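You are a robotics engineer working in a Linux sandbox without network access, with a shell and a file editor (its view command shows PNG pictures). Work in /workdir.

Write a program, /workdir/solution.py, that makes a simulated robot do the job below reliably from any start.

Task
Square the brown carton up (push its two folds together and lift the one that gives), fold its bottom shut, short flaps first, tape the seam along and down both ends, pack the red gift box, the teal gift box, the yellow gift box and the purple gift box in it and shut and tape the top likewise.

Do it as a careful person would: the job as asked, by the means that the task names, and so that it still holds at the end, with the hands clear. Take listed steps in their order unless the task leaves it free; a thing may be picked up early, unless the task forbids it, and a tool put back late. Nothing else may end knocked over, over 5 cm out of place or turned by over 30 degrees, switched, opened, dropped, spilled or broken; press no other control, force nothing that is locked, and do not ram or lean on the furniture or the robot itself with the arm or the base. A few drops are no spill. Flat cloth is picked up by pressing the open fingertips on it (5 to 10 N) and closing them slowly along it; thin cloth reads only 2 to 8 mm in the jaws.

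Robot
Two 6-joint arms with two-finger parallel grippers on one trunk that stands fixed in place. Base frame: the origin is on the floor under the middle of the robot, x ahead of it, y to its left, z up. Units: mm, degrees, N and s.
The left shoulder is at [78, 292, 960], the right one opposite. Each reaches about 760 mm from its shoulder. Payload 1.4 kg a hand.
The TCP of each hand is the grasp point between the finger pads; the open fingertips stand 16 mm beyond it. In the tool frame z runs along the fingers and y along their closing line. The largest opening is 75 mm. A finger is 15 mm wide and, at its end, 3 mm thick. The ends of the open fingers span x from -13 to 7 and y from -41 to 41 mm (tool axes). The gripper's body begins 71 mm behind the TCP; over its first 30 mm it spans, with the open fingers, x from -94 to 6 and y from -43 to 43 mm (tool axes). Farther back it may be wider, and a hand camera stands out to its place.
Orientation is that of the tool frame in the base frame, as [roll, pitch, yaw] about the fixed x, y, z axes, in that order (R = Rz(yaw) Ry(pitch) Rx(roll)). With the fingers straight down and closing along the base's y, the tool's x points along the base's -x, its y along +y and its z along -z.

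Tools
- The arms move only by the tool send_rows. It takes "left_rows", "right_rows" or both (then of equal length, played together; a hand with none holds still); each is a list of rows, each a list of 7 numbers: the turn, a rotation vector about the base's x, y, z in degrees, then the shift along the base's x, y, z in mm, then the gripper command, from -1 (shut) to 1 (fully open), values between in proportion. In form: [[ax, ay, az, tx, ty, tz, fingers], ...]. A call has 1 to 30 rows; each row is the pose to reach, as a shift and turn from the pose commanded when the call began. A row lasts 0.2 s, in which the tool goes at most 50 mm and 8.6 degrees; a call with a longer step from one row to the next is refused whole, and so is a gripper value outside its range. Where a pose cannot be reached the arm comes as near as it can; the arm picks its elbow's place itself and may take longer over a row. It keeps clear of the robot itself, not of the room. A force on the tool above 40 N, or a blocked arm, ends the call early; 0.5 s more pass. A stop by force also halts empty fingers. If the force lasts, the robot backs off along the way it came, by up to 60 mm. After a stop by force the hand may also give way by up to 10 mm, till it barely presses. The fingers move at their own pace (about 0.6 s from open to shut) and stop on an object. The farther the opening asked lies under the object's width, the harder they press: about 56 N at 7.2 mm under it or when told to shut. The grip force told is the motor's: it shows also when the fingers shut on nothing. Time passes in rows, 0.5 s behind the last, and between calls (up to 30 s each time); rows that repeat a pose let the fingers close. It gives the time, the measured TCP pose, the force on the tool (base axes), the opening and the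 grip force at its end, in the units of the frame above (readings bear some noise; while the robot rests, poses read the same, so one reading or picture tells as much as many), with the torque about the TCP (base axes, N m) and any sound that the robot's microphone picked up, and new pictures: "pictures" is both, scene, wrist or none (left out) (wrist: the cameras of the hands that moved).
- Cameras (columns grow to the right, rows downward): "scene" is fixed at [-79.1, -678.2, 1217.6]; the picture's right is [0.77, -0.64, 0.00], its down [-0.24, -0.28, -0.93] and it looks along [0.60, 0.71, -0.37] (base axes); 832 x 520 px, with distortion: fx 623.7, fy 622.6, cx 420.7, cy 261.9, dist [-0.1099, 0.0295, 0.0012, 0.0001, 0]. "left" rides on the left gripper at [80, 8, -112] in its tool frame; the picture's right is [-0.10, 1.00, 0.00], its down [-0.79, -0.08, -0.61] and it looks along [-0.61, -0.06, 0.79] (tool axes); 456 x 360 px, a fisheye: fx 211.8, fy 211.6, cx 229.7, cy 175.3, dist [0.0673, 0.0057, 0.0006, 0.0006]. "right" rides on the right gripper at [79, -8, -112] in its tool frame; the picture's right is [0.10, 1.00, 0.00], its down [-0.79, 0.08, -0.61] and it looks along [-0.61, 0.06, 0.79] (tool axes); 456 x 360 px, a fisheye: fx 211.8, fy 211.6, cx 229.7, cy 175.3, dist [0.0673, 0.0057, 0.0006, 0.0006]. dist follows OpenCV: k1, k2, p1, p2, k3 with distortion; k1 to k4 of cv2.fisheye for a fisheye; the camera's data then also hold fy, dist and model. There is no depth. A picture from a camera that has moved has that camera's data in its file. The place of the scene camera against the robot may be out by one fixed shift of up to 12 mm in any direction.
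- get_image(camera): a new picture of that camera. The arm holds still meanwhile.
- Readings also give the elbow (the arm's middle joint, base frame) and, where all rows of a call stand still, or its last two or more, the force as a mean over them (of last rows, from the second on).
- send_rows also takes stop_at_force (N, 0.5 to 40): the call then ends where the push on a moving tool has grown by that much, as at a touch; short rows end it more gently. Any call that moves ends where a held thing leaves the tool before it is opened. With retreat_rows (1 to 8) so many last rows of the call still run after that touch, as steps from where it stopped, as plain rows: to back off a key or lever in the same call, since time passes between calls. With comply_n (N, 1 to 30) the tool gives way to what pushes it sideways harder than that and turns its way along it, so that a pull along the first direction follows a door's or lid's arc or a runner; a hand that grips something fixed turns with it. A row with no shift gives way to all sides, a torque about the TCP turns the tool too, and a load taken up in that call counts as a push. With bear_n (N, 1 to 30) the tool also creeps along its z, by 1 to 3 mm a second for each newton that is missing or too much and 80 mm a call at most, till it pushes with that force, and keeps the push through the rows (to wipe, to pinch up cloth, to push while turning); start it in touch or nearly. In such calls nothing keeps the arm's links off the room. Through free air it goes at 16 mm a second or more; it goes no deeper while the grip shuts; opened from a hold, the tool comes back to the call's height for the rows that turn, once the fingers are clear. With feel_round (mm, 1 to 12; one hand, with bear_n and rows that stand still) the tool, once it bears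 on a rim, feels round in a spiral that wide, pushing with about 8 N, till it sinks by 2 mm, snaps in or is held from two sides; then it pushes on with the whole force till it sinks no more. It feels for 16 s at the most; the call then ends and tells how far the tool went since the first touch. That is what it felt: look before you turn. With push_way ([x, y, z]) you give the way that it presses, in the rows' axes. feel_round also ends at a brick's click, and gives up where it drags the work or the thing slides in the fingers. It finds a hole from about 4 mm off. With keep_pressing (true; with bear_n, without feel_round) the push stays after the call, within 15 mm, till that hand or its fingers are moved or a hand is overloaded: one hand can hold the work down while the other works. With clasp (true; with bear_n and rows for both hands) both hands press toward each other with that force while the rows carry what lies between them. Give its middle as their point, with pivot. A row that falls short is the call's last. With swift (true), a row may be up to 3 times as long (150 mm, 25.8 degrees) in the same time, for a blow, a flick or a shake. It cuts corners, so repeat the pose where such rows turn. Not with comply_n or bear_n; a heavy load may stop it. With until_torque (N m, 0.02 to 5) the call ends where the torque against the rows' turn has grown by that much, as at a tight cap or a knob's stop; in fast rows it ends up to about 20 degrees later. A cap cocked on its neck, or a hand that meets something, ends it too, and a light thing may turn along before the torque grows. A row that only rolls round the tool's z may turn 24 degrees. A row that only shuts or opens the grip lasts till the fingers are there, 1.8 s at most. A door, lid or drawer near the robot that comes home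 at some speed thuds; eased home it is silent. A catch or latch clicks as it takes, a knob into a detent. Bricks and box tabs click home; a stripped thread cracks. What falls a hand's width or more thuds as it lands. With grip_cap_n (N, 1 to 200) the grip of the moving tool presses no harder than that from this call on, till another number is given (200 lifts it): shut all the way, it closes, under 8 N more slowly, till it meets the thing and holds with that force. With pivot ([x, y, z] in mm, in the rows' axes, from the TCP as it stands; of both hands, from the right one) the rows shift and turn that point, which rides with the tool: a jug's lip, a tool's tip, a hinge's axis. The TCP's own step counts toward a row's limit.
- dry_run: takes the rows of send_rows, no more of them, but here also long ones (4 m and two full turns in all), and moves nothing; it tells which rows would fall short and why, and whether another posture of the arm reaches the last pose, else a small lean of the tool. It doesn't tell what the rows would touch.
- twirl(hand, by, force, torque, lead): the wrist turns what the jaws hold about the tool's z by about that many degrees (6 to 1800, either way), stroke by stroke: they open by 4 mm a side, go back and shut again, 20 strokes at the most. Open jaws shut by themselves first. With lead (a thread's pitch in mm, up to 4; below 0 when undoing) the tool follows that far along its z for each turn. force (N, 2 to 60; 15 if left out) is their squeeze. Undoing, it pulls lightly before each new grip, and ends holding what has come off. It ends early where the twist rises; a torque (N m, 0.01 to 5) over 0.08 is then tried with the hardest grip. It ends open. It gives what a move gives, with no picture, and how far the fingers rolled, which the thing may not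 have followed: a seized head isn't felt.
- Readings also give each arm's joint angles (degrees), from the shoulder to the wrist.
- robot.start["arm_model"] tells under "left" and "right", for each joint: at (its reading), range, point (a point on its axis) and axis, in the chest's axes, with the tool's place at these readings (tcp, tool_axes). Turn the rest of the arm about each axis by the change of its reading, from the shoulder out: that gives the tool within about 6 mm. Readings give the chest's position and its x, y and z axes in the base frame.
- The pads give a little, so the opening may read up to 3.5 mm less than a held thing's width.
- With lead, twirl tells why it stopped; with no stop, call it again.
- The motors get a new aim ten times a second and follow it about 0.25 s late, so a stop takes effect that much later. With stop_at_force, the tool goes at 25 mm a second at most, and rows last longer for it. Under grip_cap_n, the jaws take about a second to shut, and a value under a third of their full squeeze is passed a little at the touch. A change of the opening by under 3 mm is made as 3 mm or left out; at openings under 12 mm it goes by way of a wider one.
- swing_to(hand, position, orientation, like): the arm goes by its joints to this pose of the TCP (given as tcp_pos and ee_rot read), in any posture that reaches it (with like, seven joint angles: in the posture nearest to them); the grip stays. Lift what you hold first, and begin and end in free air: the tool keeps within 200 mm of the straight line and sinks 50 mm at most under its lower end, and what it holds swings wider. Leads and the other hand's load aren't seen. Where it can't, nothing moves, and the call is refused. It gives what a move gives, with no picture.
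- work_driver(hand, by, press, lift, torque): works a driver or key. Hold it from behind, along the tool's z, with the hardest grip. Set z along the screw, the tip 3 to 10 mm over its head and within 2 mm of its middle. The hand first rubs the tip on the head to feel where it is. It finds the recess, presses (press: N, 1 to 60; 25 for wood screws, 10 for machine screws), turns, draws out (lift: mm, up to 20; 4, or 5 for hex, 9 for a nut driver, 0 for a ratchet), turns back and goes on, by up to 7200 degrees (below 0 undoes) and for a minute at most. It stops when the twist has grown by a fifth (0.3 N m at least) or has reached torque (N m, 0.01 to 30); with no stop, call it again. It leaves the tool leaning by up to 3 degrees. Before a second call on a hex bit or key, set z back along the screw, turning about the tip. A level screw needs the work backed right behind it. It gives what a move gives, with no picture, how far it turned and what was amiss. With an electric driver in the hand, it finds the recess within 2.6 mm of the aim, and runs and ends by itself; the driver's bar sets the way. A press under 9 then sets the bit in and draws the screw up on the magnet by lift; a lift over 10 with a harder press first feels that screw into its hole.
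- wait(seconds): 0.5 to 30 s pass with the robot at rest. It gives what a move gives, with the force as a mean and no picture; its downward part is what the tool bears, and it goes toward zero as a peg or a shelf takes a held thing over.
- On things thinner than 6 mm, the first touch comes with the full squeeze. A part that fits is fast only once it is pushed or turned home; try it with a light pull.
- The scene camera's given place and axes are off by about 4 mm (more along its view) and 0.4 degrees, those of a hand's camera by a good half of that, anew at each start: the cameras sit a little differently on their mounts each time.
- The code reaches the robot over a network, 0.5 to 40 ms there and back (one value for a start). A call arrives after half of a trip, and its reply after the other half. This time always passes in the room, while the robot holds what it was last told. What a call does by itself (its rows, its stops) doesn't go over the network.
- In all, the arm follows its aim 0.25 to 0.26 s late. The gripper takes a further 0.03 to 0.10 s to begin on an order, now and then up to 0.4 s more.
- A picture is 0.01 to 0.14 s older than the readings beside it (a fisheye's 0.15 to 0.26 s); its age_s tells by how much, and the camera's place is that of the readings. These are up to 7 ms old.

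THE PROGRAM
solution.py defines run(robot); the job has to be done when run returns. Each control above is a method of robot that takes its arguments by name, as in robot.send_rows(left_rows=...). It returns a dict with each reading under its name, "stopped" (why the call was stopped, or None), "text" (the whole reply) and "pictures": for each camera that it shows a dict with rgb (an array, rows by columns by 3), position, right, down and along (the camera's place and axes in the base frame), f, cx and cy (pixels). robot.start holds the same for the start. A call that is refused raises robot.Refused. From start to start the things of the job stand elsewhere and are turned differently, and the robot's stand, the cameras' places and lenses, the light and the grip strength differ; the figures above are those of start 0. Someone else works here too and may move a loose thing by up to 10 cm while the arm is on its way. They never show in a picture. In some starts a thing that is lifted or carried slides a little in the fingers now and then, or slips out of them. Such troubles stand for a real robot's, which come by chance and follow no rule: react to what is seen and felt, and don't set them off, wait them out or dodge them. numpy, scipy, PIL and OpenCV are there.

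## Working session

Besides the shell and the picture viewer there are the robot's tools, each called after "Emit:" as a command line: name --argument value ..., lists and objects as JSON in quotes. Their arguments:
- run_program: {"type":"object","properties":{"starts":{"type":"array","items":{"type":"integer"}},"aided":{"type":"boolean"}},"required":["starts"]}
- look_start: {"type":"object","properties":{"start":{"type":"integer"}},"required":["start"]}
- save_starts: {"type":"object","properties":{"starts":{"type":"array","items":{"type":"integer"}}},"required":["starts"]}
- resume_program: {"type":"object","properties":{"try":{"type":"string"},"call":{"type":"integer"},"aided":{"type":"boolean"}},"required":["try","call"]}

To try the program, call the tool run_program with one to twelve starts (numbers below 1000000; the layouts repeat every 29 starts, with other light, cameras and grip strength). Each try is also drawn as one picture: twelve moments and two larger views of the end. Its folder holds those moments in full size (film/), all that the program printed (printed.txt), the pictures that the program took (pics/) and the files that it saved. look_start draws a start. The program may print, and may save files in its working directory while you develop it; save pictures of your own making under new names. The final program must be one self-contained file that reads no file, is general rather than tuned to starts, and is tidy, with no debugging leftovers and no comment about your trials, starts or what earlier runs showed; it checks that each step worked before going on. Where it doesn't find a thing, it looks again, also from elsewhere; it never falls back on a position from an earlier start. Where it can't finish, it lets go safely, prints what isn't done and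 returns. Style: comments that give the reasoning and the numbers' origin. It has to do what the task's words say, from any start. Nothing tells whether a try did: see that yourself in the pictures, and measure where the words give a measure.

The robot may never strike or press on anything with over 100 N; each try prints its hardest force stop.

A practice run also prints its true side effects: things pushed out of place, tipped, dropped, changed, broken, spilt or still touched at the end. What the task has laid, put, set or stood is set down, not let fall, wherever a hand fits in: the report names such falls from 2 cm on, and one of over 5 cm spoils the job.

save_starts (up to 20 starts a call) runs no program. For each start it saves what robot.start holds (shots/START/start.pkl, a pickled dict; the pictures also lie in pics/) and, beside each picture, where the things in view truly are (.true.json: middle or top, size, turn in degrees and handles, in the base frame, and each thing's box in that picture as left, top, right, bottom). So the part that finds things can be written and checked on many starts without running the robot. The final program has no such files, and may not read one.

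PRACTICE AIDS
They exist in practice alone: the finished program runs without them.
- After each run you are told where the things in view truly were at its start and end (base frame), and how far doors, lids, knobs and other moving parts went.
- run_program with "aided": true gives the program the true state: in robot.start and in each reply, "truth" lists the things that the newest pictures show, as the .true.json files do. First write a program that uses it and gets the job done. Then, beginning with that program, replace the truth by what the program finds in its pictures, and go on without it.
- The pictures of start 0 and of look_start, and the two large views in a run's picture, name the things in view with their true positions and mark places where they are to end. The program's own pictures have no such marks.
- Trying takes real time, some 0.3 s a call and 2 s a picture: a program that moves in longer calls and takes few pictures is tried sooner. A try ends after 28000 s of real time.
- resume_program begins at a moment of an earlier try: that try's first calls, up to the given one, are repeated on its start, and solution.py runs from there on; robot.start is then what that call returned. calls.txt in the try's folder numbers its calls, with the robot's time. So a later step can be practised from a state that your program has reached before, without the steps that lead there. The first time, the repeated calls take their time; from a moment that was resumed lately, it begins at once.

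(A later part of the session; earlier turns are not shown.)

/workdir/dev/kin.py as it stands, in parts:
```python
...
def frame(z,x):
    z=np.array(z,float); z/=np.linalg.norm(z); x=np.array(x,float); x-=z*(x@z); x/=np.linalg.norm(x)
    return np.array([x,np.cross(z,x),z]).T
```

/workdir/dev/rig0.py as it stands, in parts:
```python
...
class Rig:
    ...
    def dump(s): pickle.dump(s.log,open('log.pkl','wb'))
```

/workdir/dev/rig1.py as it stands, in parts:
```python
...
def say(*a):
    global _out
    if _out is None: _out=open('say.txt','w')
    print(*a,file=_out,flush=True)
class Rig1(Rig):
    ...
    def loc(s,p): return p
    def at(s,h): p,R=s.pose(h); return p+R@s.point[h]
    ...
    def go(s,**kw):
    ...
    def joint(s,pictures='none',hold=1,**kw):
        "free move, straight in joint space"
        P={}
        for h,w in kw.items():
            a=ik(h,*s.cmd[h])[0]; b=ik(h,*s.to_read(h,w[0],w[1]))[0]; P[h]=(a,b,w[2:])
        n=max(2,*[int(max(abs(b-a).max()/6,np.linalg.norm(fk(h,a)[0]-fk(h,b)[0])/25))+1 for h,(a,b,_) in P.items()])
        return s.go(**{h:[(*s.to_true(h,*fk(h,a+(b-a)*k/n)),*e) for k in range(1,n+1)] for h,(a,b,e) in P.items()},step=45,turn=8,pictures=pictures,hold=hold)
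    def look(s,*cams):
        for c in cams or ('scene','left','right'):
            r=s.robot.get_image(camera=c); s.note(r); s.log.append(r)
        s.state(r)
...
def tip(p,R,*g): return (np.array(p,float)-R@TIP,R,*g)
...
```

Emit:
resume_program --try "runs/008_start20" --call 18 --aided true

```text
start 20: the program ran to its end; ended at 109 s after 40 calls; force stops 0; side effects: none; picture: runs/009_start20/film.png
truly, at the start (base frame, mm): red gift box middle [485.0, 70.0, 786.0], turned 89.0 degrees; brown carton inside top [358.0, -156.0, 818.0], turned -84.0 degrees; teal gift box middle [492.0, 170.0, 786.0], turned 82.0 degrees; yellow gift box middle [385.0, 77.0, 786.0], turned 84.0 degrees; purple gift box middle [393.0, 177.0, 786.0], turned 91.0 degrees; brown carton left bottom flap middle [314.0, -126.0, 748.0], turned to 0.0 degrees (shut 90.0, open 0.0); brown carton front bottom flap middle [314.0, -161.0, 742.0], turned to 0.0 degrees (shut 90.0, open 0.0); brown carton left wall middle [399.0, -117.0, 748.0], turned to 2.0 degrees (shut 90.0, open 0.0); brown carton back bottom flap middle [331.0, -310.0, 751.0], turned to 0.0 degrees (shut 90.0, open 0.0); brown carton back wall middle [419.0, -301.0, 751.0], turned to 178.0 degrees (shut 90.0, open 0.0); brown carton right bottom flap middle [338.0, -345.0, 744.0], turned to -0.0 degrees (shut 90.0, open 0.0); brown carton left top flap middle [483.0, -107.0, 748.0], turned to 0.0 degrees (shut 90.0, open 0.0); brown carton front top flap middle [491.0, -142.0, 742.0], turned to 0.0 degrees (shut 90.0, open 0.0); brown carton right wall middle [423.0, -336.0, 744.0], turned to 2.0 degrees (shut 90.0, open 0.0); gift board middle [439.0, 123.0, 744.0], turned 86.0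 degrees; brown carton back top flap middle [507.0, -291.0, 751.0], turned to 0.0 degrees (shut 90.0, open 0.0)
truly, at the end (base frame, mm): red gift box middle [485.0, 70.0, 786.0], turned 89.0 degrees; brown carton inside top [374.0, -170.0, 818.0], turned -91.0 degrees; teal gift box middle [492.0, 170.0, 786.0], turned 82.0 degrees; yellow gift box middle [385.0, 77.0, 786.0], turned 84.0 degrees; purple gift box middle [393.0, 177.0, 786.0], turned 91.0 degrees; brown carton right wall middle [414.0, -357.0, 744.0], turned to 2.0 degrees (shut 90.0, open 0.0); brown carton right top flap middle [498.0, -359.0, 744.0], turned to 0.0 degrees (shut 90.0, open 0.0); brown carton back wall middle [414.0, -321.0, 751.0], turned to 178.0 degrees (shut 90.0, open 0.0); brown carton left wall middle [419.0, -136.0, 748.0], turned to 2.0 degrees (shut 90.0, open 0.0); brown carton left bottom flap middle [334.0, -134.0, 748.0], turned to 0.0 degrees (shut 90.0, open 0.0); brown carton back top flap middle [503.0, -324.0, 751.0], turned to 0.0 degrees (shut 90.0, open 0.0); brown carton right bottom flap middle [329.0, -354.0, 744.0], turned to 0.1 degrees (shut 90.0, open 0.0); tape board middle [461.0, -534.0, 744.0], turned -100.0 degrees; red tape gun middle [460.0, -529.0, 777.0], turned -10.0 degrees; brown carton back bottom flap middle [326.0, -319.0, 751.0], turned to -0.0 degrees (shut 90.0, open 0.0); brown carton front bottom flap middle [329.0, -169.0, 742.0], turned to 0.0 degrees (shut 90.0, open 0.0)
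truly, parts that move: brown carton left bottom flap turns from 90 (shut) to 0 (open) degrees: 0 at the start, 0 to 0 on the way, 0 at the end; brown carton front bottom flap turns from 90 (shut) to 0 (open) degrees: 0 at the start, 0 to 0 on the way, 0 at the end; brown carton left wall turns from 90 (shut) to 0 (open) degrees: 2 at the start, 2 to 2 on the way, 2 at the end; brown carton back bottom flap turns from 90 (shut) to 0 (open) degrees: 0 at the start, 0 to 0 on the way, -0 at the end; brown carton back wall turns from 90 (shut) to 0 (open) degrees: 178 at the start, 178 to 178 on the way, 178 at the end; brown carton right bottom flap turns from 90 (shut) to 0 (open) degrees: -0 at the start, -0 to 0.1 on the way, 0.1 at the end; brown carton left top flap turns from 90 (shut) to 0 (open) degrees: 0 at the start, 0 to 0 on the way, 0 at the end; brown carton front top flap turns from 90 (shut) to 0 (open) degrees: 0 at the start, 0 to 0 on the way, 0 at the end
STOPPED stopped in row 8 (left hand): the arm was blocked (hand on something outside); the commanded pose is now the measured one
```

```bash
cd /workdir; cut -c1-250 runs/009*/say.txt
```

```text
-- 0.0 0
1 58.6 l(-123,2,803) F[ 0.4 -0.5 -1.6] o0 r(274,2,805) F[ 0.5 -0.2 -2.2] o0  
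2 61.1 l(-130,-6,742) F[ 1.3 -2.  -6.3] o0 r(273,-3,742) F[ 0.7 -0.4 -4. ] o0  
3 63.2 l(-112,-4,743) F[ 1.4 -3.9 -4. ] o0 r(262,-2,743) F[-0.1  3.  -0.9] o0  
4 65.3 l(-110,-5,744) F[ 2.  -9.6 -4. ] o0 r(259,-3,743) F[-0.5  8.6  0.1] o0  
5 67.5 l(-108,-5,745) F[  2.5 -15.3  -3.7] o0 r(257,-4,743) F[-1.  14.3 -0.1] o0  
6 70.1 l(-112,-5,743) F[-0.   0.2  0.3] o0 r(269,0,744) F[ 0.  -0.  -0.2] o0 stopped in row 8 (left hand): the arm was blocked (hand on something outside); the commanded pose is now the measured one 
    BBF=0.0 BW=178.0 FBF=0.0 LBF=0.0 LTF=0.0 LW=2.0 RBF=-0.0 RTF=-0.0 RW=2.0
9 71.2 l(-119,-1,745) F[0.3 1.9 1.3] o0 r(264,-4,744) F[ 0.3 -2.6 -0.8] o0  
-- -0.15 0
10 72.5 l(-117,-2,798) F[-0.   2.4  1.7] o0 r(262,-5,796) F[ 0.3 -3.5 -0.2] o0  
11 75.1 l(-123,-8,742) F[ 1.2  0.3 -4.2] o0 r(259,-8,748) F[  2.2  -3.9 -10.5] o0  
12 77.2 l(-109,-4,743) F[ 1.3 -2.5 -3.2] o0 r(245,-5,750) F[ 0.9 -0.1 -3.6] o0  
    BBF=0.0 BTF=0.0 BW=178.0 FBF=0.0 LBF=0.0 LTF=0.0 LW=2.0 RBF=0.0 RTF=0.0 RW=2.0
15 78.7 l(-117,-2,745) F[0.4 2.2 1.5] o0 r(262,-5,751) F[ 0.6 -3.5 -1.9] o0  
-- 0.5 9
16 80.8 l(-117,-2,799) F[0.2 2.4 1.6] o0 r(261,-5,799) F[-0.  -3.1  1.3] o0  
17 83.4 l(-124,-8,742) F[ 1.   0.1 -4.6] o0 r(263,-4,750) F[ 0.8 -1.1 -5.5] o0  
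18 84.3 r(260,-7,755) F[ 0.3 -3.7  1.9] o0  
19 85.2 r(260,-6,759) F[ 0.1 -3.6  1.9] o0  
20 87.3 l(-95,-3,746) F[ 0.1  0.4 -0.7] o0 r(227,-12,766) F[ 0.3 -3.2  1.4] o0  
    BBF=0.0 BTF=0.0 BW=178.0 FBF=0.0 LBF=0.0 LTF=0.0 LW=2.0 RBF=0.1 RTF=0.0 RW=2.0
23 88.9 l(-119,-3,745) F[0.4 2.5 1.5] o0 r(263,-4,767) F[-0.  -3.2  0.6] o0  
-- 0.5 12
24 90.2 l(-117,-2,799) F[0.5 2.4 1.3] o0 r(260,-5,796) F[-0.  -3.9  2.2] o0  
25 92.7 l(-123,-7,742) F[ 1.2  0.  -4.4] o0 r(263,-3,750) F[ 0.8 -1.1 -5.9] o0  
26 93.8 r(260,-7,758) F[ 0.  -3.8  2.4] o0  
27 94.7 r(260,-6,762) F[-0.2 -3.7  2.4] o0  
28 96.9 l(-93,-3,746) F[ 0.6  0.5 -0.7] o0 r(225,-13,770) F[-0.1 -3.8  1.9] o0  
    BBF=-0.0 BTF=0.0 BW=178.0 FBF=0.0 LBF=0.0 LTF=0.0 LW=2.0 RBF=0.1 RTF=0.0 RW=2.0
31 98.4 l(-119,-1,745) F[0.2 2.3 1.2] o0 r(262,-4,771) F[-0.2 -3.3  0.5] o0  
-- 0.5 6
32 99.7 l(-118,-1,799) F[0.2 2.6 1.4] o0 r(259,-6,796) F[-0.3 -4.1  2.4] o0  
33 102.2 l(-125,-7,742) F[ 1.2 -0.  -4.6] o0 r(263,-4,751) F[ 0.6 -1.  -5.7] o0  
34 103.2 r(260,-7,754) F[-0.1 -3.5  1.7] o0  
35 104.1 r(261,-7,756) F[-0.2 -3.6  2. ] o0  
36 105.0 r(260,-7,756) F[-0.2 -3.6  2.1] o0  
37 107.1 l(-93,-2,746) F[ 0.5  0.8 -0.3] o0 r(225,-12,762) F[-0.  -3.8  2.2] o0  
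    BBF=-0.0 BTF=0.0 BW=178.0 FBF=0.0 LBF=0.0 LTF=0.0 LW=2.0 RBF=0.1 RTF=0.0 RW=2.0
40 108.7 l(-116,-2,746) F[0.3 2.7 1.4] o0 r(262,-3,764) F[-0.4 -3.1  0.6] o0  
```

```bash
cd /workdir
cat > solution.py <<'E'
import sys; sys.path.insert(0,'/workdir/dev')
from rig1 import *
def run(robot):
    g=Rig1(robot,20); o=np.array([402.43,-151.05,0]); Rc=Rz(-83.6); W=lambda u,v,z:o+Rc@[u,v,z]; U=Rc[:,0]; V=Rc[:,1]; Z=np.array([0,0,1.])
    g.loc=lambda p:Rc.T@(p-o)
    RL=frame((.3,-.45,-1),(-1,0,0)); RR=frame(Rc@(-.55,.1,-1),-V)
    def settle(h,p,R):
        c=np.array(p)
        for k in range(4):
            g.go(**{h:tip(c,R,-1)}); e=p[2]-g.at(h)[2]; c[2]+=e
            if abs(e)<.7: break
        return c[2]
    g.joint(left=tip(W(-122,0,800),RL,-1),right=tip(W(275,0,800),RR,-1))
    g.go(left=tip(W(-122,0,741),RL,-1,-2*Z),right=tip(W(275,0,741),RR,-1,-2*Z),step=10,hold=2)
    z0=g.at('right')[2]; zl=g.at('left')[2]
    for dz in (6,8,10):
        say('--',dz)
        z=settle('right',W(275,0,z0+dz),RR)
        for F in (3,10,17):
            g.go(left=tip(W(-112,0,zl),RL,-1,F*U-1*Z),right=tip(W(262,0,z),RR,-1,-F*U+Z*F/25),step=8,hold=2)
            if g.r['stopped'] or g.loc(g.at('right'))[0]<245: break
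        g.look('scene','right','left')
        if g.T['brown carton right wall']['now']>4: break
        g.go(left=tip(W(-120,0,zl+3),RL,-1),right=tip(W(275,0,z),RR,-1),step=10)
    g.dump()
E
```

```text
(no output)
```

Emit:
resume_program --try "runs/008_start20" --call 18 --aided true

```text
start 20: the program ran to its end; ended at 84 s after 26 calls; force stops 0; side effects: none; picture: runs/010_start20/film.png
truly, at the start (base frame, mm): red gift box middle [485.0, 70.0, 786.0], turned 89.0 degrees; brown carton inside top [358.0, -156.0, 818.0], turned -84.0 degrees; teal gift box middle [492.0, 170.0, 786.0], turned 82.0 degrees; yellow gift box middle [385.0, 77.0, 786.0], turned 84.0 degrees; purple gift box middle [393.0, 177.0, 786.0], turned 91.0 degrees; brown carton left bottom flap middle [314.0, -126.0, 748.0], turned to 0.0 degrees (shut 90.0, open 0.0); brown carton front bottom flap middle [314.0, -161.0, 742.0], turned to 0.0 degrees (shut 90.0, open 0.0); brown carton left wall middle [399.0, -117.0, 748.0], turned to 2.0 degrees (shut 90.0, open 0.0); brown carton back bottom flap middle [331.0, -310.0, 751.0], turned to 0.0 degrees (shut 90.0, open 0.0); brown carton back wall middle [419.0, -301.0, 751.0], turned to 178.0 degrees (shut 90.0, open 0.0); brown carton right bottom flap middle [338.0, -345.0, 744.0], turned to -0.0 degrees (shut 90.0, open 0.0); brown carton left top flap middle [483.0, -107.0, 748.0], turned to 0.0 degrees (shut 90.0, open 0.0); brown carton front top flap middle [491.0, -142.0, 742.0], turned to 0.0 degrees (shut 90.0, open 0.0); brown carton right wall middle [423.0, -336.0, 744.0], turned to 2.0 degrees (shut 90.0, open 0.0); gift board middle [439.0, 123.0, 744.0], turned 86.0 degrees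; brown carton back top flap middle [507.0, -291.0, 751.0], turned to 0.0 degrees (shut 90.0, open 0.0)
truly, at the end (base frame, mm): brown carton middle [402.0, -145.0, 742.0], turned -84.0 degrees; red gift box middle [487.0, 68.0, 786.0], turned 90.0 degrees; brown carton inside top [358.0, -150.0, 818.0], turned -84.0 degrees; teal gift box middle [492.0, 170.0, 786.0], turned 82.0 degrees; yellow gift box middle [386.0, 80.0, 786.0], turned 83.0 degrees; purple gift box middle [393.0, 177.0, 786.0], turned 91.0 degrees; brown carton left wall middle [399.0, -110.0, 748.0], turned to 2.0 degrees (shut 90.0, open 0.0); brown carton right wall middle [421.0, -330.0, 744.0], turned to 2.0 degrees (shut 90.0, open 0.0); tape board middle [461.0, -534.0, 744.0], turned -100.0 degrees; red tape gun middle [460.0, -529.0, 777.0], turned -11.0 degrees; brown carton left bottom flap middle [314.0, -119.0, 748.0], turned to 0.0 degrees (shut 90.0, open 0.0); brown carton left top flap middle [483.0, -102.0, 748.0], turned to 0.0 degrees (shut 90.0, open 0.0); brown carton right top flap middle [506.0, -321.0, 744.0], turned to -0.0 degrees (shut 90.0, open 0.0); brown carton back wall middle [418.0, -294.0, 751.0], turned to 178.0 degrees (shut 90.0, open 0.0); brown carton right bottom flap middle [337.0, -338.0, 744.0], turned to -0.0 degrees (shut 90.0, open 0.0); brown carton front bottom flap middle [314.0, -154.0, 742.0], turned to 0.0 degrees (shut 90.0, open 0.0)
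truly, parts that move: brown carton left bottom flap turns from 90 (shut) to 0 (open) degrees: 0 at the start, 0 to 0 on the way, 0 at the end; brown carton front bottom flap turns from 90 (shut) to 0 (open) degrees: 0 at the start, 0 to 0 on the way, 0 at the end; brown carton left wall turns from 90 (shut) to 0 (open) degrees: 2 at the start, 2 to 2 on the way, 2 at the end; brown carton back bottom flap turns from 90 (shut) to 0 (open) degrees: 0 at the start, 0 to 0 on the way, 0 at the end; brown carton back wall turns from 90 (shut) to 0 (open) degrees: 178 at the start, 178 to 178 on the way, 178 at the end; brown carton right bottom flap turns from 90 (shut) to 0 (open) degrees: -0 at the start, -0 to -0 on the way, -0 at the end; brown carton left top flap turns from 90 (shut) to 0 (open) degrees: 0 at the start, 0 to 0 on the way, 0 at the end; brown carton front top flap turns from 90 (shut) to 0 (open) degrees: 0 at the start, 0 to 0 on the way, 0 at the end
```

```bash
cd /workdir; cut -c1-250 runs/010*/say.txt; python3 dev/mont.py L right,left 1 99 3 600
```

```text
1 58.6 l(-124,3,803) F[ 0.6 -1.4 -2.1] o0 r(273,-2,803) F[ 0.2  0.3 -1. ] o0  
2 60.9 l(-126,1,746) F[ 0.7 -2.6 -5.6] o0 r(276,3,750) F[ 0.2  0.8 -5. ] o0  
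-- 6
3 61.8 r(273,1,755) F[ 0.2 -0.8  0.4] o0  
4 62.7 r(274,1,756) F[ 0.1 -0.7  0.5] o0  
5 64.6 l(-99,0,753) F[ 0.6 -0.9 -1.2] o0 r(244,-5,762) F[ 0.5 -0.4 -0. ] o0  
    BBF=0.0 BTF=0.0 BW=178.0 LBF=0.0 LTF=0.0 LW=2.0 RBF=-0.0 RTF=-0.0 RW=2.0 [ 403 -154  742]y-84.0t0
9 66.2 l(-119,-2,746) F[0.4 0.9 1. ] o0 r(274,2,761) F[-0.2 -0.2 -1.4] o0  
-- 8
10 67.1 r(274,2,761) F[-0.2 -0.3 -1.3] o0  
11 68.0 r(274,2,758) F[-0.  -0.3 -1.4] o0  
12 69.8 l(-99,1,755) F[ 0.6 -1.5 -1.8] o0 r(247,-5,758) F[ 0.5  0.1 -0.1] o0  
13 72.1 l(-58,4,780) F[ 0.3 -0.2  0.2] o0 r(208,-13,774) F[ 0.1  0.5 -0.8] o0  
    BBF=0.0 BW=178.0 FBF=0.0 FTF=0.0 LBF=0.0 LTF=0.0 LW=2.0 RBF=-0.0 RTF=-0.0 RW=2.0 [ 402 -145  742]y-84.0t0
17 74.4 l(-117,-1,750) F[0.4 0.6 0.2] o0 r(272,1,759) F[ 0.2 -0.4 -1.6] o0  
-- 10
18 75.3 r(272,0,759) F[ 0.1 -0.9  0.3] o0  
19 76.2 r(272,0,759) F[ 0.  -1.   0.6] o0  
20 77.2 r(272,0,761) F[-0.  -0.9  0.5] o0  
21 78.9 l(-98,2,754) F[ 0.4 -0.7 -1.1] o0 r(245,-6,765) F[ 0.1 -0.2 -0.1] o0  
22 81.2 l(-57,3,779) F[0.2 0.1 0.8] o0 r(208,-11,780) F[-0.2  0.4 -0.5] o0  
    BBF=0.0 BW=178.0 FBF=0.0 FTF=0.0 LBF=0.0 LTF=0.0 LW=2.0 RBF=-0.0 RTF=-0.0 RW=2.0 [ 402 -145  742]y-84.0t0
26 83.5 l(-118,-1,749) F[0.3 0.7 0.3] o0 r(273,1,765) F[ 0.2 -0.4 -1.3] o0  
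/workdir/runs/010_start20 6
```

View /workdir/dev/z.png

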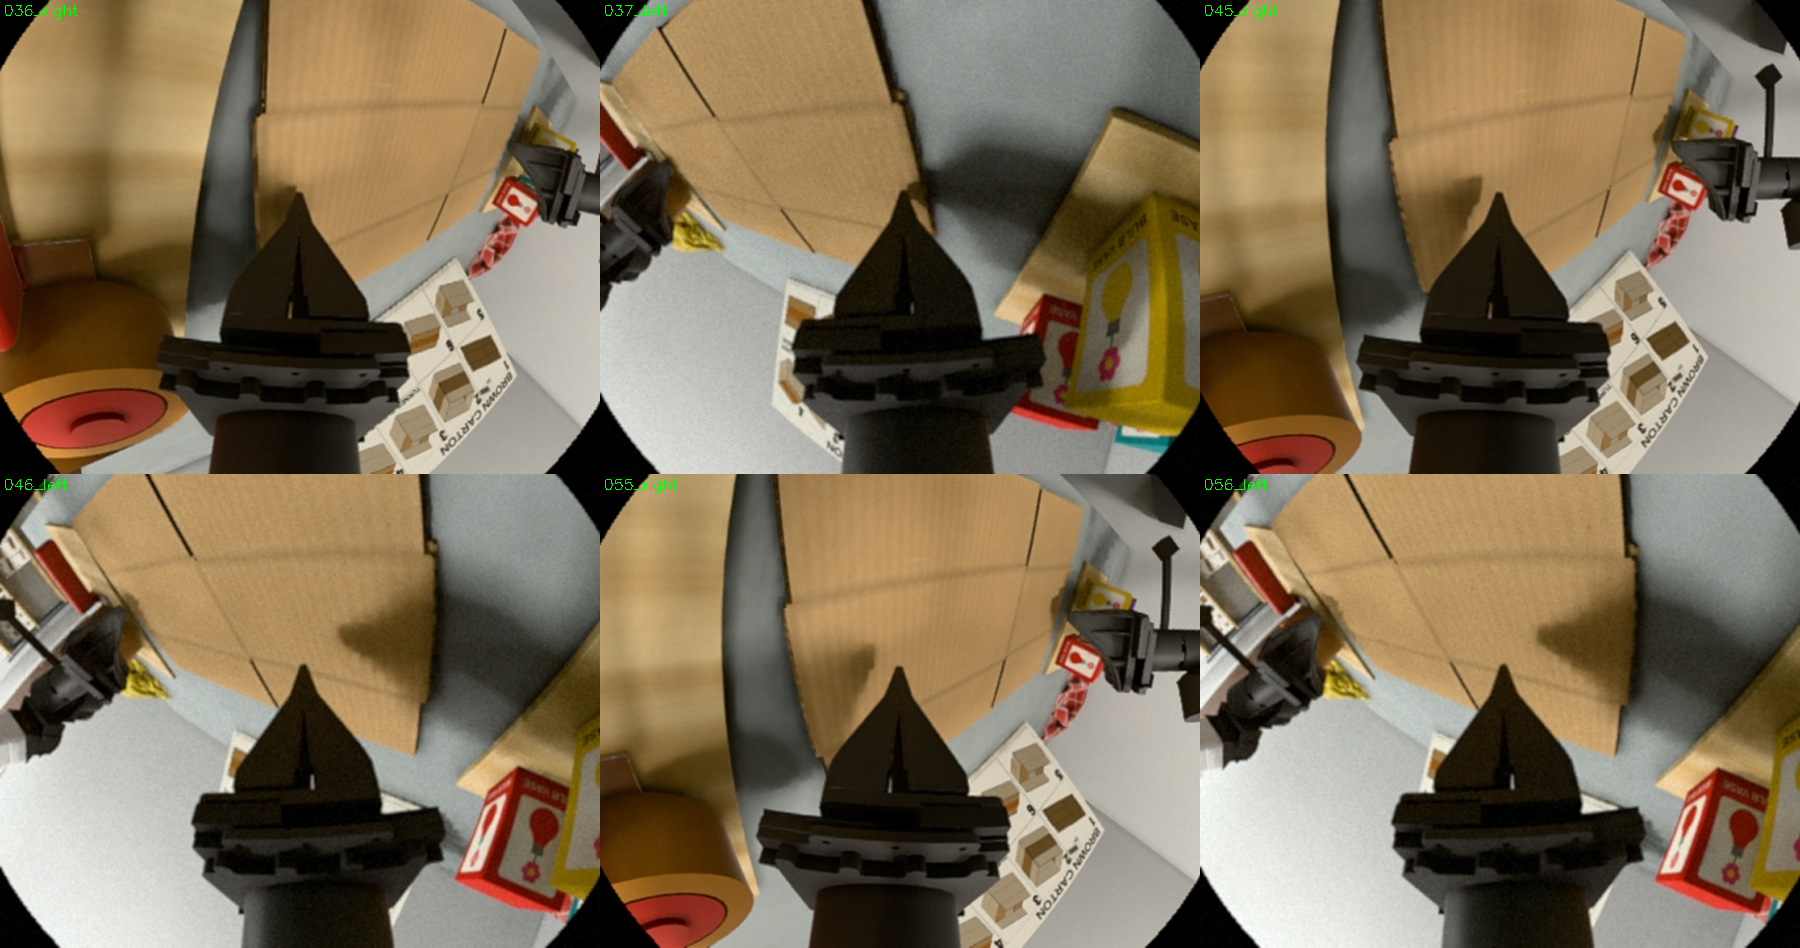

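```bash
cd /workdir; cat > solution.py <<'E'
import sys; sys.path.insert(0,'/workdir/dev')
from rig1 import *
def run(robot):
    g=Rig1(robot,20); o=np.array([402.43,-151.05,0]); Rc=Rz(-83.6); W=lambda u,v,z:o+Rc@[u,v,z]; U=Rc[:,0]; V=Rc[:,1]; Z=np.array([0,0,1.])
    g.loc=lambda p:Rc.T@(p-o)
    RL=frame((.2,-.2,-1),(-1,0,0)); RR=frame(Rc@(0,.5,-1),-U)
    g.joint(left=tip(W(-40,0,800),RL,-1),right=tip(W(180,-138,800),RR,-1))
    g.go(left=tip(W(-40,0,750),RL,-1,-10*Z),right=tip(W(180,-138,741),RR,-1,-1*Z),step=10,hold=2)
    g.go(right=tip(W(180,-124,742),RR,-1,1.5*V),step=4)
    g.look('right')
    for a in (3,6,10,15,20,30,40):
        s_,c_=np.sin(np.radians(a)),np.cos(np.radians(a))
        g.go(right=tip(W(180,-50.7-73*c_,746+73*s_),RR,-1,1.5*(V*c_-Z*s_)+Z*.5),step=4); g.look('right')
    g.go(right=tip(W(180,-150,780),RR,-1),step=8); g.look('right','scene')
    g.dump()
E
```

```text
(no output)
```

Emit:
resume_program --try "runs/008_start20" --call 18 --aided true

```text
start 20: the program ran to its end; ended at 75 s after 21 calls; force stops 0; side effects: carton left is still touched; picture: runs/011_start20/film.png
truly, at the start (base frame, mm): red gift box middle [485.0, 70.0, 786.0], turned 89.0 degrees; brown carton inside top [358.0, -156.0, 818.0], turned -84.0 degrees; teal gift box middle [492.0, 170.0, 786.0], turned 82.0 degrees; yellow gift box middle [385.0, 77.0, 786.0], turned 84.0 degrees; purple gift box middle [393.0, 177.0, 786.0], turned 91.0 degrees; brown carton left bottom flap middle [314.0, -126.0, 748.0], turned to 0.0 degrees (shut 90.0, open 0.0); brown carton front bottom flap middle [314.0, -161.0, 742.0], turned to 0.0 degrees (shut 90.0, open 0.0); brown carton left wall middle [399.0, -117.0, 748.0],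 turned to 2.0 degrees (shut 90.0, open 0.0); brown carton back bottom flap middle [331.0, -310.0, 751.0], turned to 0.0 degrees (shut 90.0, open 0.0); brown carton back wall middle [419.0, -301.0, 751.0], turned to 178.0 degrees (shut 90.0, open 0.0); brown carton right bottom flap middle [338.0, -345.0, 744.0], turned to -0.0 degrees (shut 90.0, open 0.0); brown carton left top flap middle [483.0, -107.0, 748.0], turned to 0.0 degrees (shut 90.0, open 0.0); brown carton front top flap middle [491.0, -142.0, 742.0], turned to 0.0 degrees (shut 90.0, open 0.0); brown carton right wall middle [423.0, -336.0, 744.0], turned to 2.0 degrees (shut 90.0, open 0.0); gift board middle [439.0, 123.0, 744.0], turned 86.0 degrees; brown carton back top flap middle [507.0, -291.0, 751.0], turned to 0.0 degrees (shut 90.0, open 0.0)
truly, at the end (base frame, mm): brown carton middle [406.0, -153.0, 742.0], turned -82.0 degrees; red gift box middle [485.0, 70.0, 786.0], turned 89.0 degrees; brown carton inside top [362.0, -159.0, 818.0], turned -82.0 degrees; brown carton left wall middle [401.0, -118.0, 748.0], turned to 2.0 degrees (shut 90.0, open 0.0); brown carton left bottom flap middle [317.0, -130.0, 748.0], turned to 0.0 degrees (shut 90.0, open 0.0); brown carton back bottom flap middle [339.0, -313.0, 752.0], turned to -1.1 degrees (shut 90.0, open 0.0); brown carton right bottom flap middle [348.0, -348.0, 744.0], turned to -0.1 degrees (shut 90.0, open 0.0); brown carton left top flap middle [485.0, -106.0, 748.0], turned to 0.0 degrees (shut 90.0, open 0.0); brown carton front bottom flap middle [318.0, -165.0, 742.0], turned to 0.0 degrees (shut 90.0, open 0.0); brown carton front top flap middle [494.0, -140.0, 742.0], turned to 0.0 degrees (shut 90.0, open 0.0);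 brown carton back wall middle [427.0, -301.0, 751.0], turned to 178.0 degrees (shut 90.0, open 0.0); brown carton right wall middle [432.0, -336.0, 744.0], turned to 2.0 degrees (shut 90.0, open 0.0); gift board middle [439.0, 123.0, 744.0], turned 86.0 degrees; brown carton back top flap middle [515.0, -288.0, 751.0], turned to 0.0 degrees (shut 90.0, open 0.0); brown carton right top flap middle [516.0, -324.0, 744.0], turned to -0.0 degrees (shut 90.0, open 0.0); tape board middle [461.0, -534.0, 744.0], turned -100.0 degrees
truly, parts that move: brown carton left bottom flap turns from 90 (shut) to 0 (open) degrees: 0 at the start, 0 to 0 on the way, 0 at the end; brown carton front bottom flap turns from 90 (shut) to 0 (open) degrees: 0 at the start, 0 to 0 on the way, 0 at the end; brown carton left wall turns from 90 (shut) to 0 (open) degrees: 2 at the start, 2 to 2 on the way, 2 at the end; brown carton back bottom flap turns from 90 (shut) to 0 (open) degrees: 0 at the start, -3.7 to 0 on the way, -1.1 at the end; brown carton back wall turns from 90 (shut) to 0 (open) degrees: 178 at the start, 178 to 178 on the way, 178 at the end; brown carton right bottom flap turns from 90 (shut) to 0 (open) degrees: -0 at the start, -0.1 to -0 on the way, -0.1 at the end; brown carton left top flap turns from 90 (shut) to 0 (open) degrees: 0 at the start, 0 to 0 on the way, 0 at the end; brown carton front top flap turns from 90 (shut) to 0 (open) degrees: 0 at the start, 0 to 0 on the way, 0 at the end
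```

```bash
cd /workdir; cut -c1-250 runs/011*/say.txt; python3 dev/mont.py L right 1 99 5 380
```

```text
1 59.2 l(-41,-1,803) F[ 0.9 -0.5 -1.2] o0 r(180,-137,801) F[ 0.7  0.2 -1. ] o0  
2 62.1 l(-59,-11,749) F[  1.   -1.8 -12.2] o0 r(179,-139,741) F[ 0.4  0.5 -2.2] o0  
3 64.2 r(182,-125,744) F[ 5.7  2.5 -6.9] o0  
    BBF=-0.1 BW=178.0 FBF=0.0 FTF=0.0 LBF=0.0 LTF=0.0 LW=2.0 RBF=-0.1 RTF=-0.0 RW=2.0 [ 404 -152  742]y-83.0t0
5 65.6 r(184,-122,750) F[ 1.7  1.2 -0.6] o0  
    BBF=-3.7 BW=178.0 FBF=0.0 FTF=0.0 LBF=0.0 LTF=0.0 LW=2.0 RBF=-0.1 RTF=-0.0 RW=2.0 [ 406 -152  742]y-82.0t0
7 66.6 r(186,-116,758) F[ 0.6  0.8 -0.5] o0  
    BBF=-1.1 BW=178.0 FBF=0.0 FTF=0.0 LBF=0.0 LTF=0.0 LW=2.0 RBF=-0.1 RTF=-0.0 RW=2.0 [ 406 -152  742]y-82.0t0
9 67.7 r(186,-115,763) F[ 0.4  0.8 -0.6] o0  
    BBF=-1.1 BW=178.0 FBF=0.0 FTF=0.0 LBF=0.0 LTF=0.0 LW=2.0 RBF=-0.1 RTF=-0.0 RW=2.0 [ 406 -152  742]y-82.0t0
11 68.8 r(185,-113,768) F[-1.7 -0.1  1.7] o0  
    BBF=-1.1 BW=178.0 FBF=0.0 FTF=0.0 LBF=0.0 LTF=0.0 LW=2.0 RBF=-0.1 RTF=-0.0 RW=2.0 [ 406 -152  742]y-82.0t0
13 70.0 r(185,-113,774) F[-0.6  0.4 -0.3] o0  
    BBF=-1.1 BW=178.0 FBF=0.0 FTF=0.0 LBF=0.0 LTF=0.0 LW=2.0 RBF=-0.1 RTF=-0.0 RW=2.0 [ 406 -152  742]y-82.0t0
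15 71.3 r(183,-108,786) F[-1.1 -0.3  1. ] o0  
    BBF=-1.1 BW=178.0 FBF=0.0 FTF=0.0 LBF=0.0 LTF=0.0 LW=2.0 RBF=-0.1 RTF=-0.0 RW=2.0 [ 406 -152  742]y-82.0t0
17 72.6 r(182,-102,795) F[-1.4 -0.4  0.6] o0  
    BBF=-1.1 BW=178.0 FBF=0.0 FTF=0.0 LBF=0.0 LTF=0.0 LW=2.0 RBF=-0.1 RTF=-0.0 RW=2.0 [ 406 -152  742]y-82.0t0
19 74.7 r(179,-149,781) F[-0.   0.1 -0.2] o0  
    BBF=-1.1 BTF=0.0 BW=178.0 FBF=0.0 FTF=0.0 LBF=0.0 LTF=0.0 LW=2.0 RBF=-0.1 RTF=-0.0 RW=2.0 [ 406 -153  742]y-82.0t0
/workdir/runs/011_start20 9
```

View /workdir/dev/z.png

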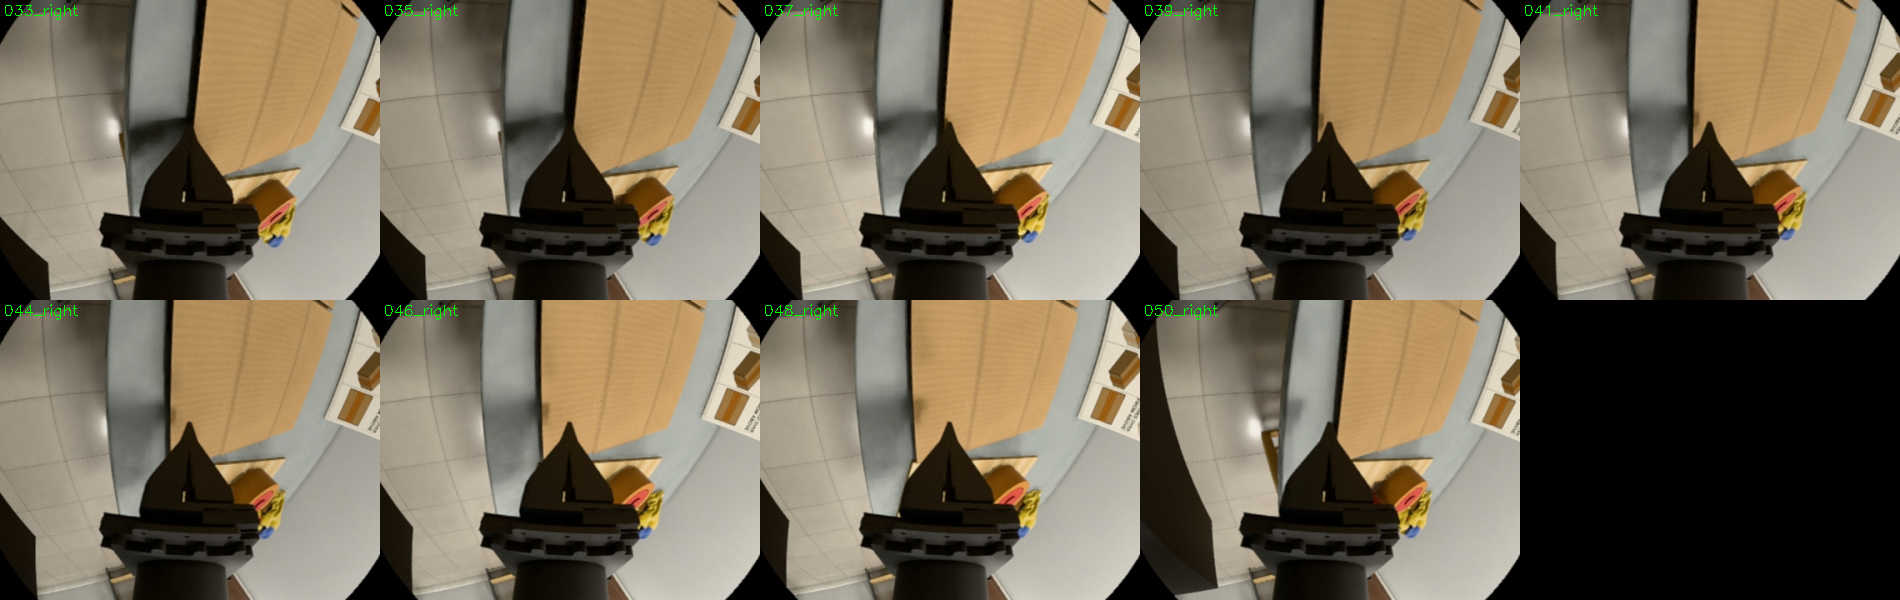

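```bash
cd /workdir; ls dev runs; cat solution.py
```

```text
dev:
__pycache__
base.py
cal_13.pkl
cal_20.pkl
calfit.py
calfit2.py
kin.py
m0.png
m1.png
m2.png
mont.py
rig0.py
rig1.py
z.png

runs:
003_start0
004_start4
005_start4
006_start13
007_start13
008_start20
009_start20
010_start20
011_start20
import sys; sys.path.insert(0,'/workdir/dev')
from rig1 import *
def run(robot):
    g=Rig1(robot,20); o=np.array([402.43,-151.05,0]); Rc=Rz(-83.6); W=lambda u,v,z:o+Rc@[u,v,z]; U=Rc[:,0]; V=Rc[:,1]; Z=np.array([0,0,1.])
    g.loc=lambda p:Rc.T@(p-o)
    RL=frame((.2,-.2,-1),(-1,0,0)); RR=frame(Rc@(0,.5,-1),-U)
    g.joint(left=tip(W(-40,0,800),RL,-1),right=tip(W(180,-138,800),RR,-1))
    g.go(left=tip(W(-40,0,750),RL,-1,-10*Z),right=tip(W(180,-138,741),RR,-1,-1*Z),step=10,hold=2)
    g.go(right=tip(W(180,-124,742),RR,-1,1.5*V),step=4)
    g.look('right')
    for a in (3,6,10,15,20,30,40):
        s_,c_=np.sin(np.radians(a)),np.cos(np.radians(a))
        g.go(right=tip(W(180,-50.7-73*c_,746+73*s_),RR,-1,1.5*(V*c_-Z*s_)+Z*.5),step=4); g.look('right')
    g.go(right=tip(W(180,-150,780),RR,-1),step=8); g.look('right','scene')
    g.dump()
```

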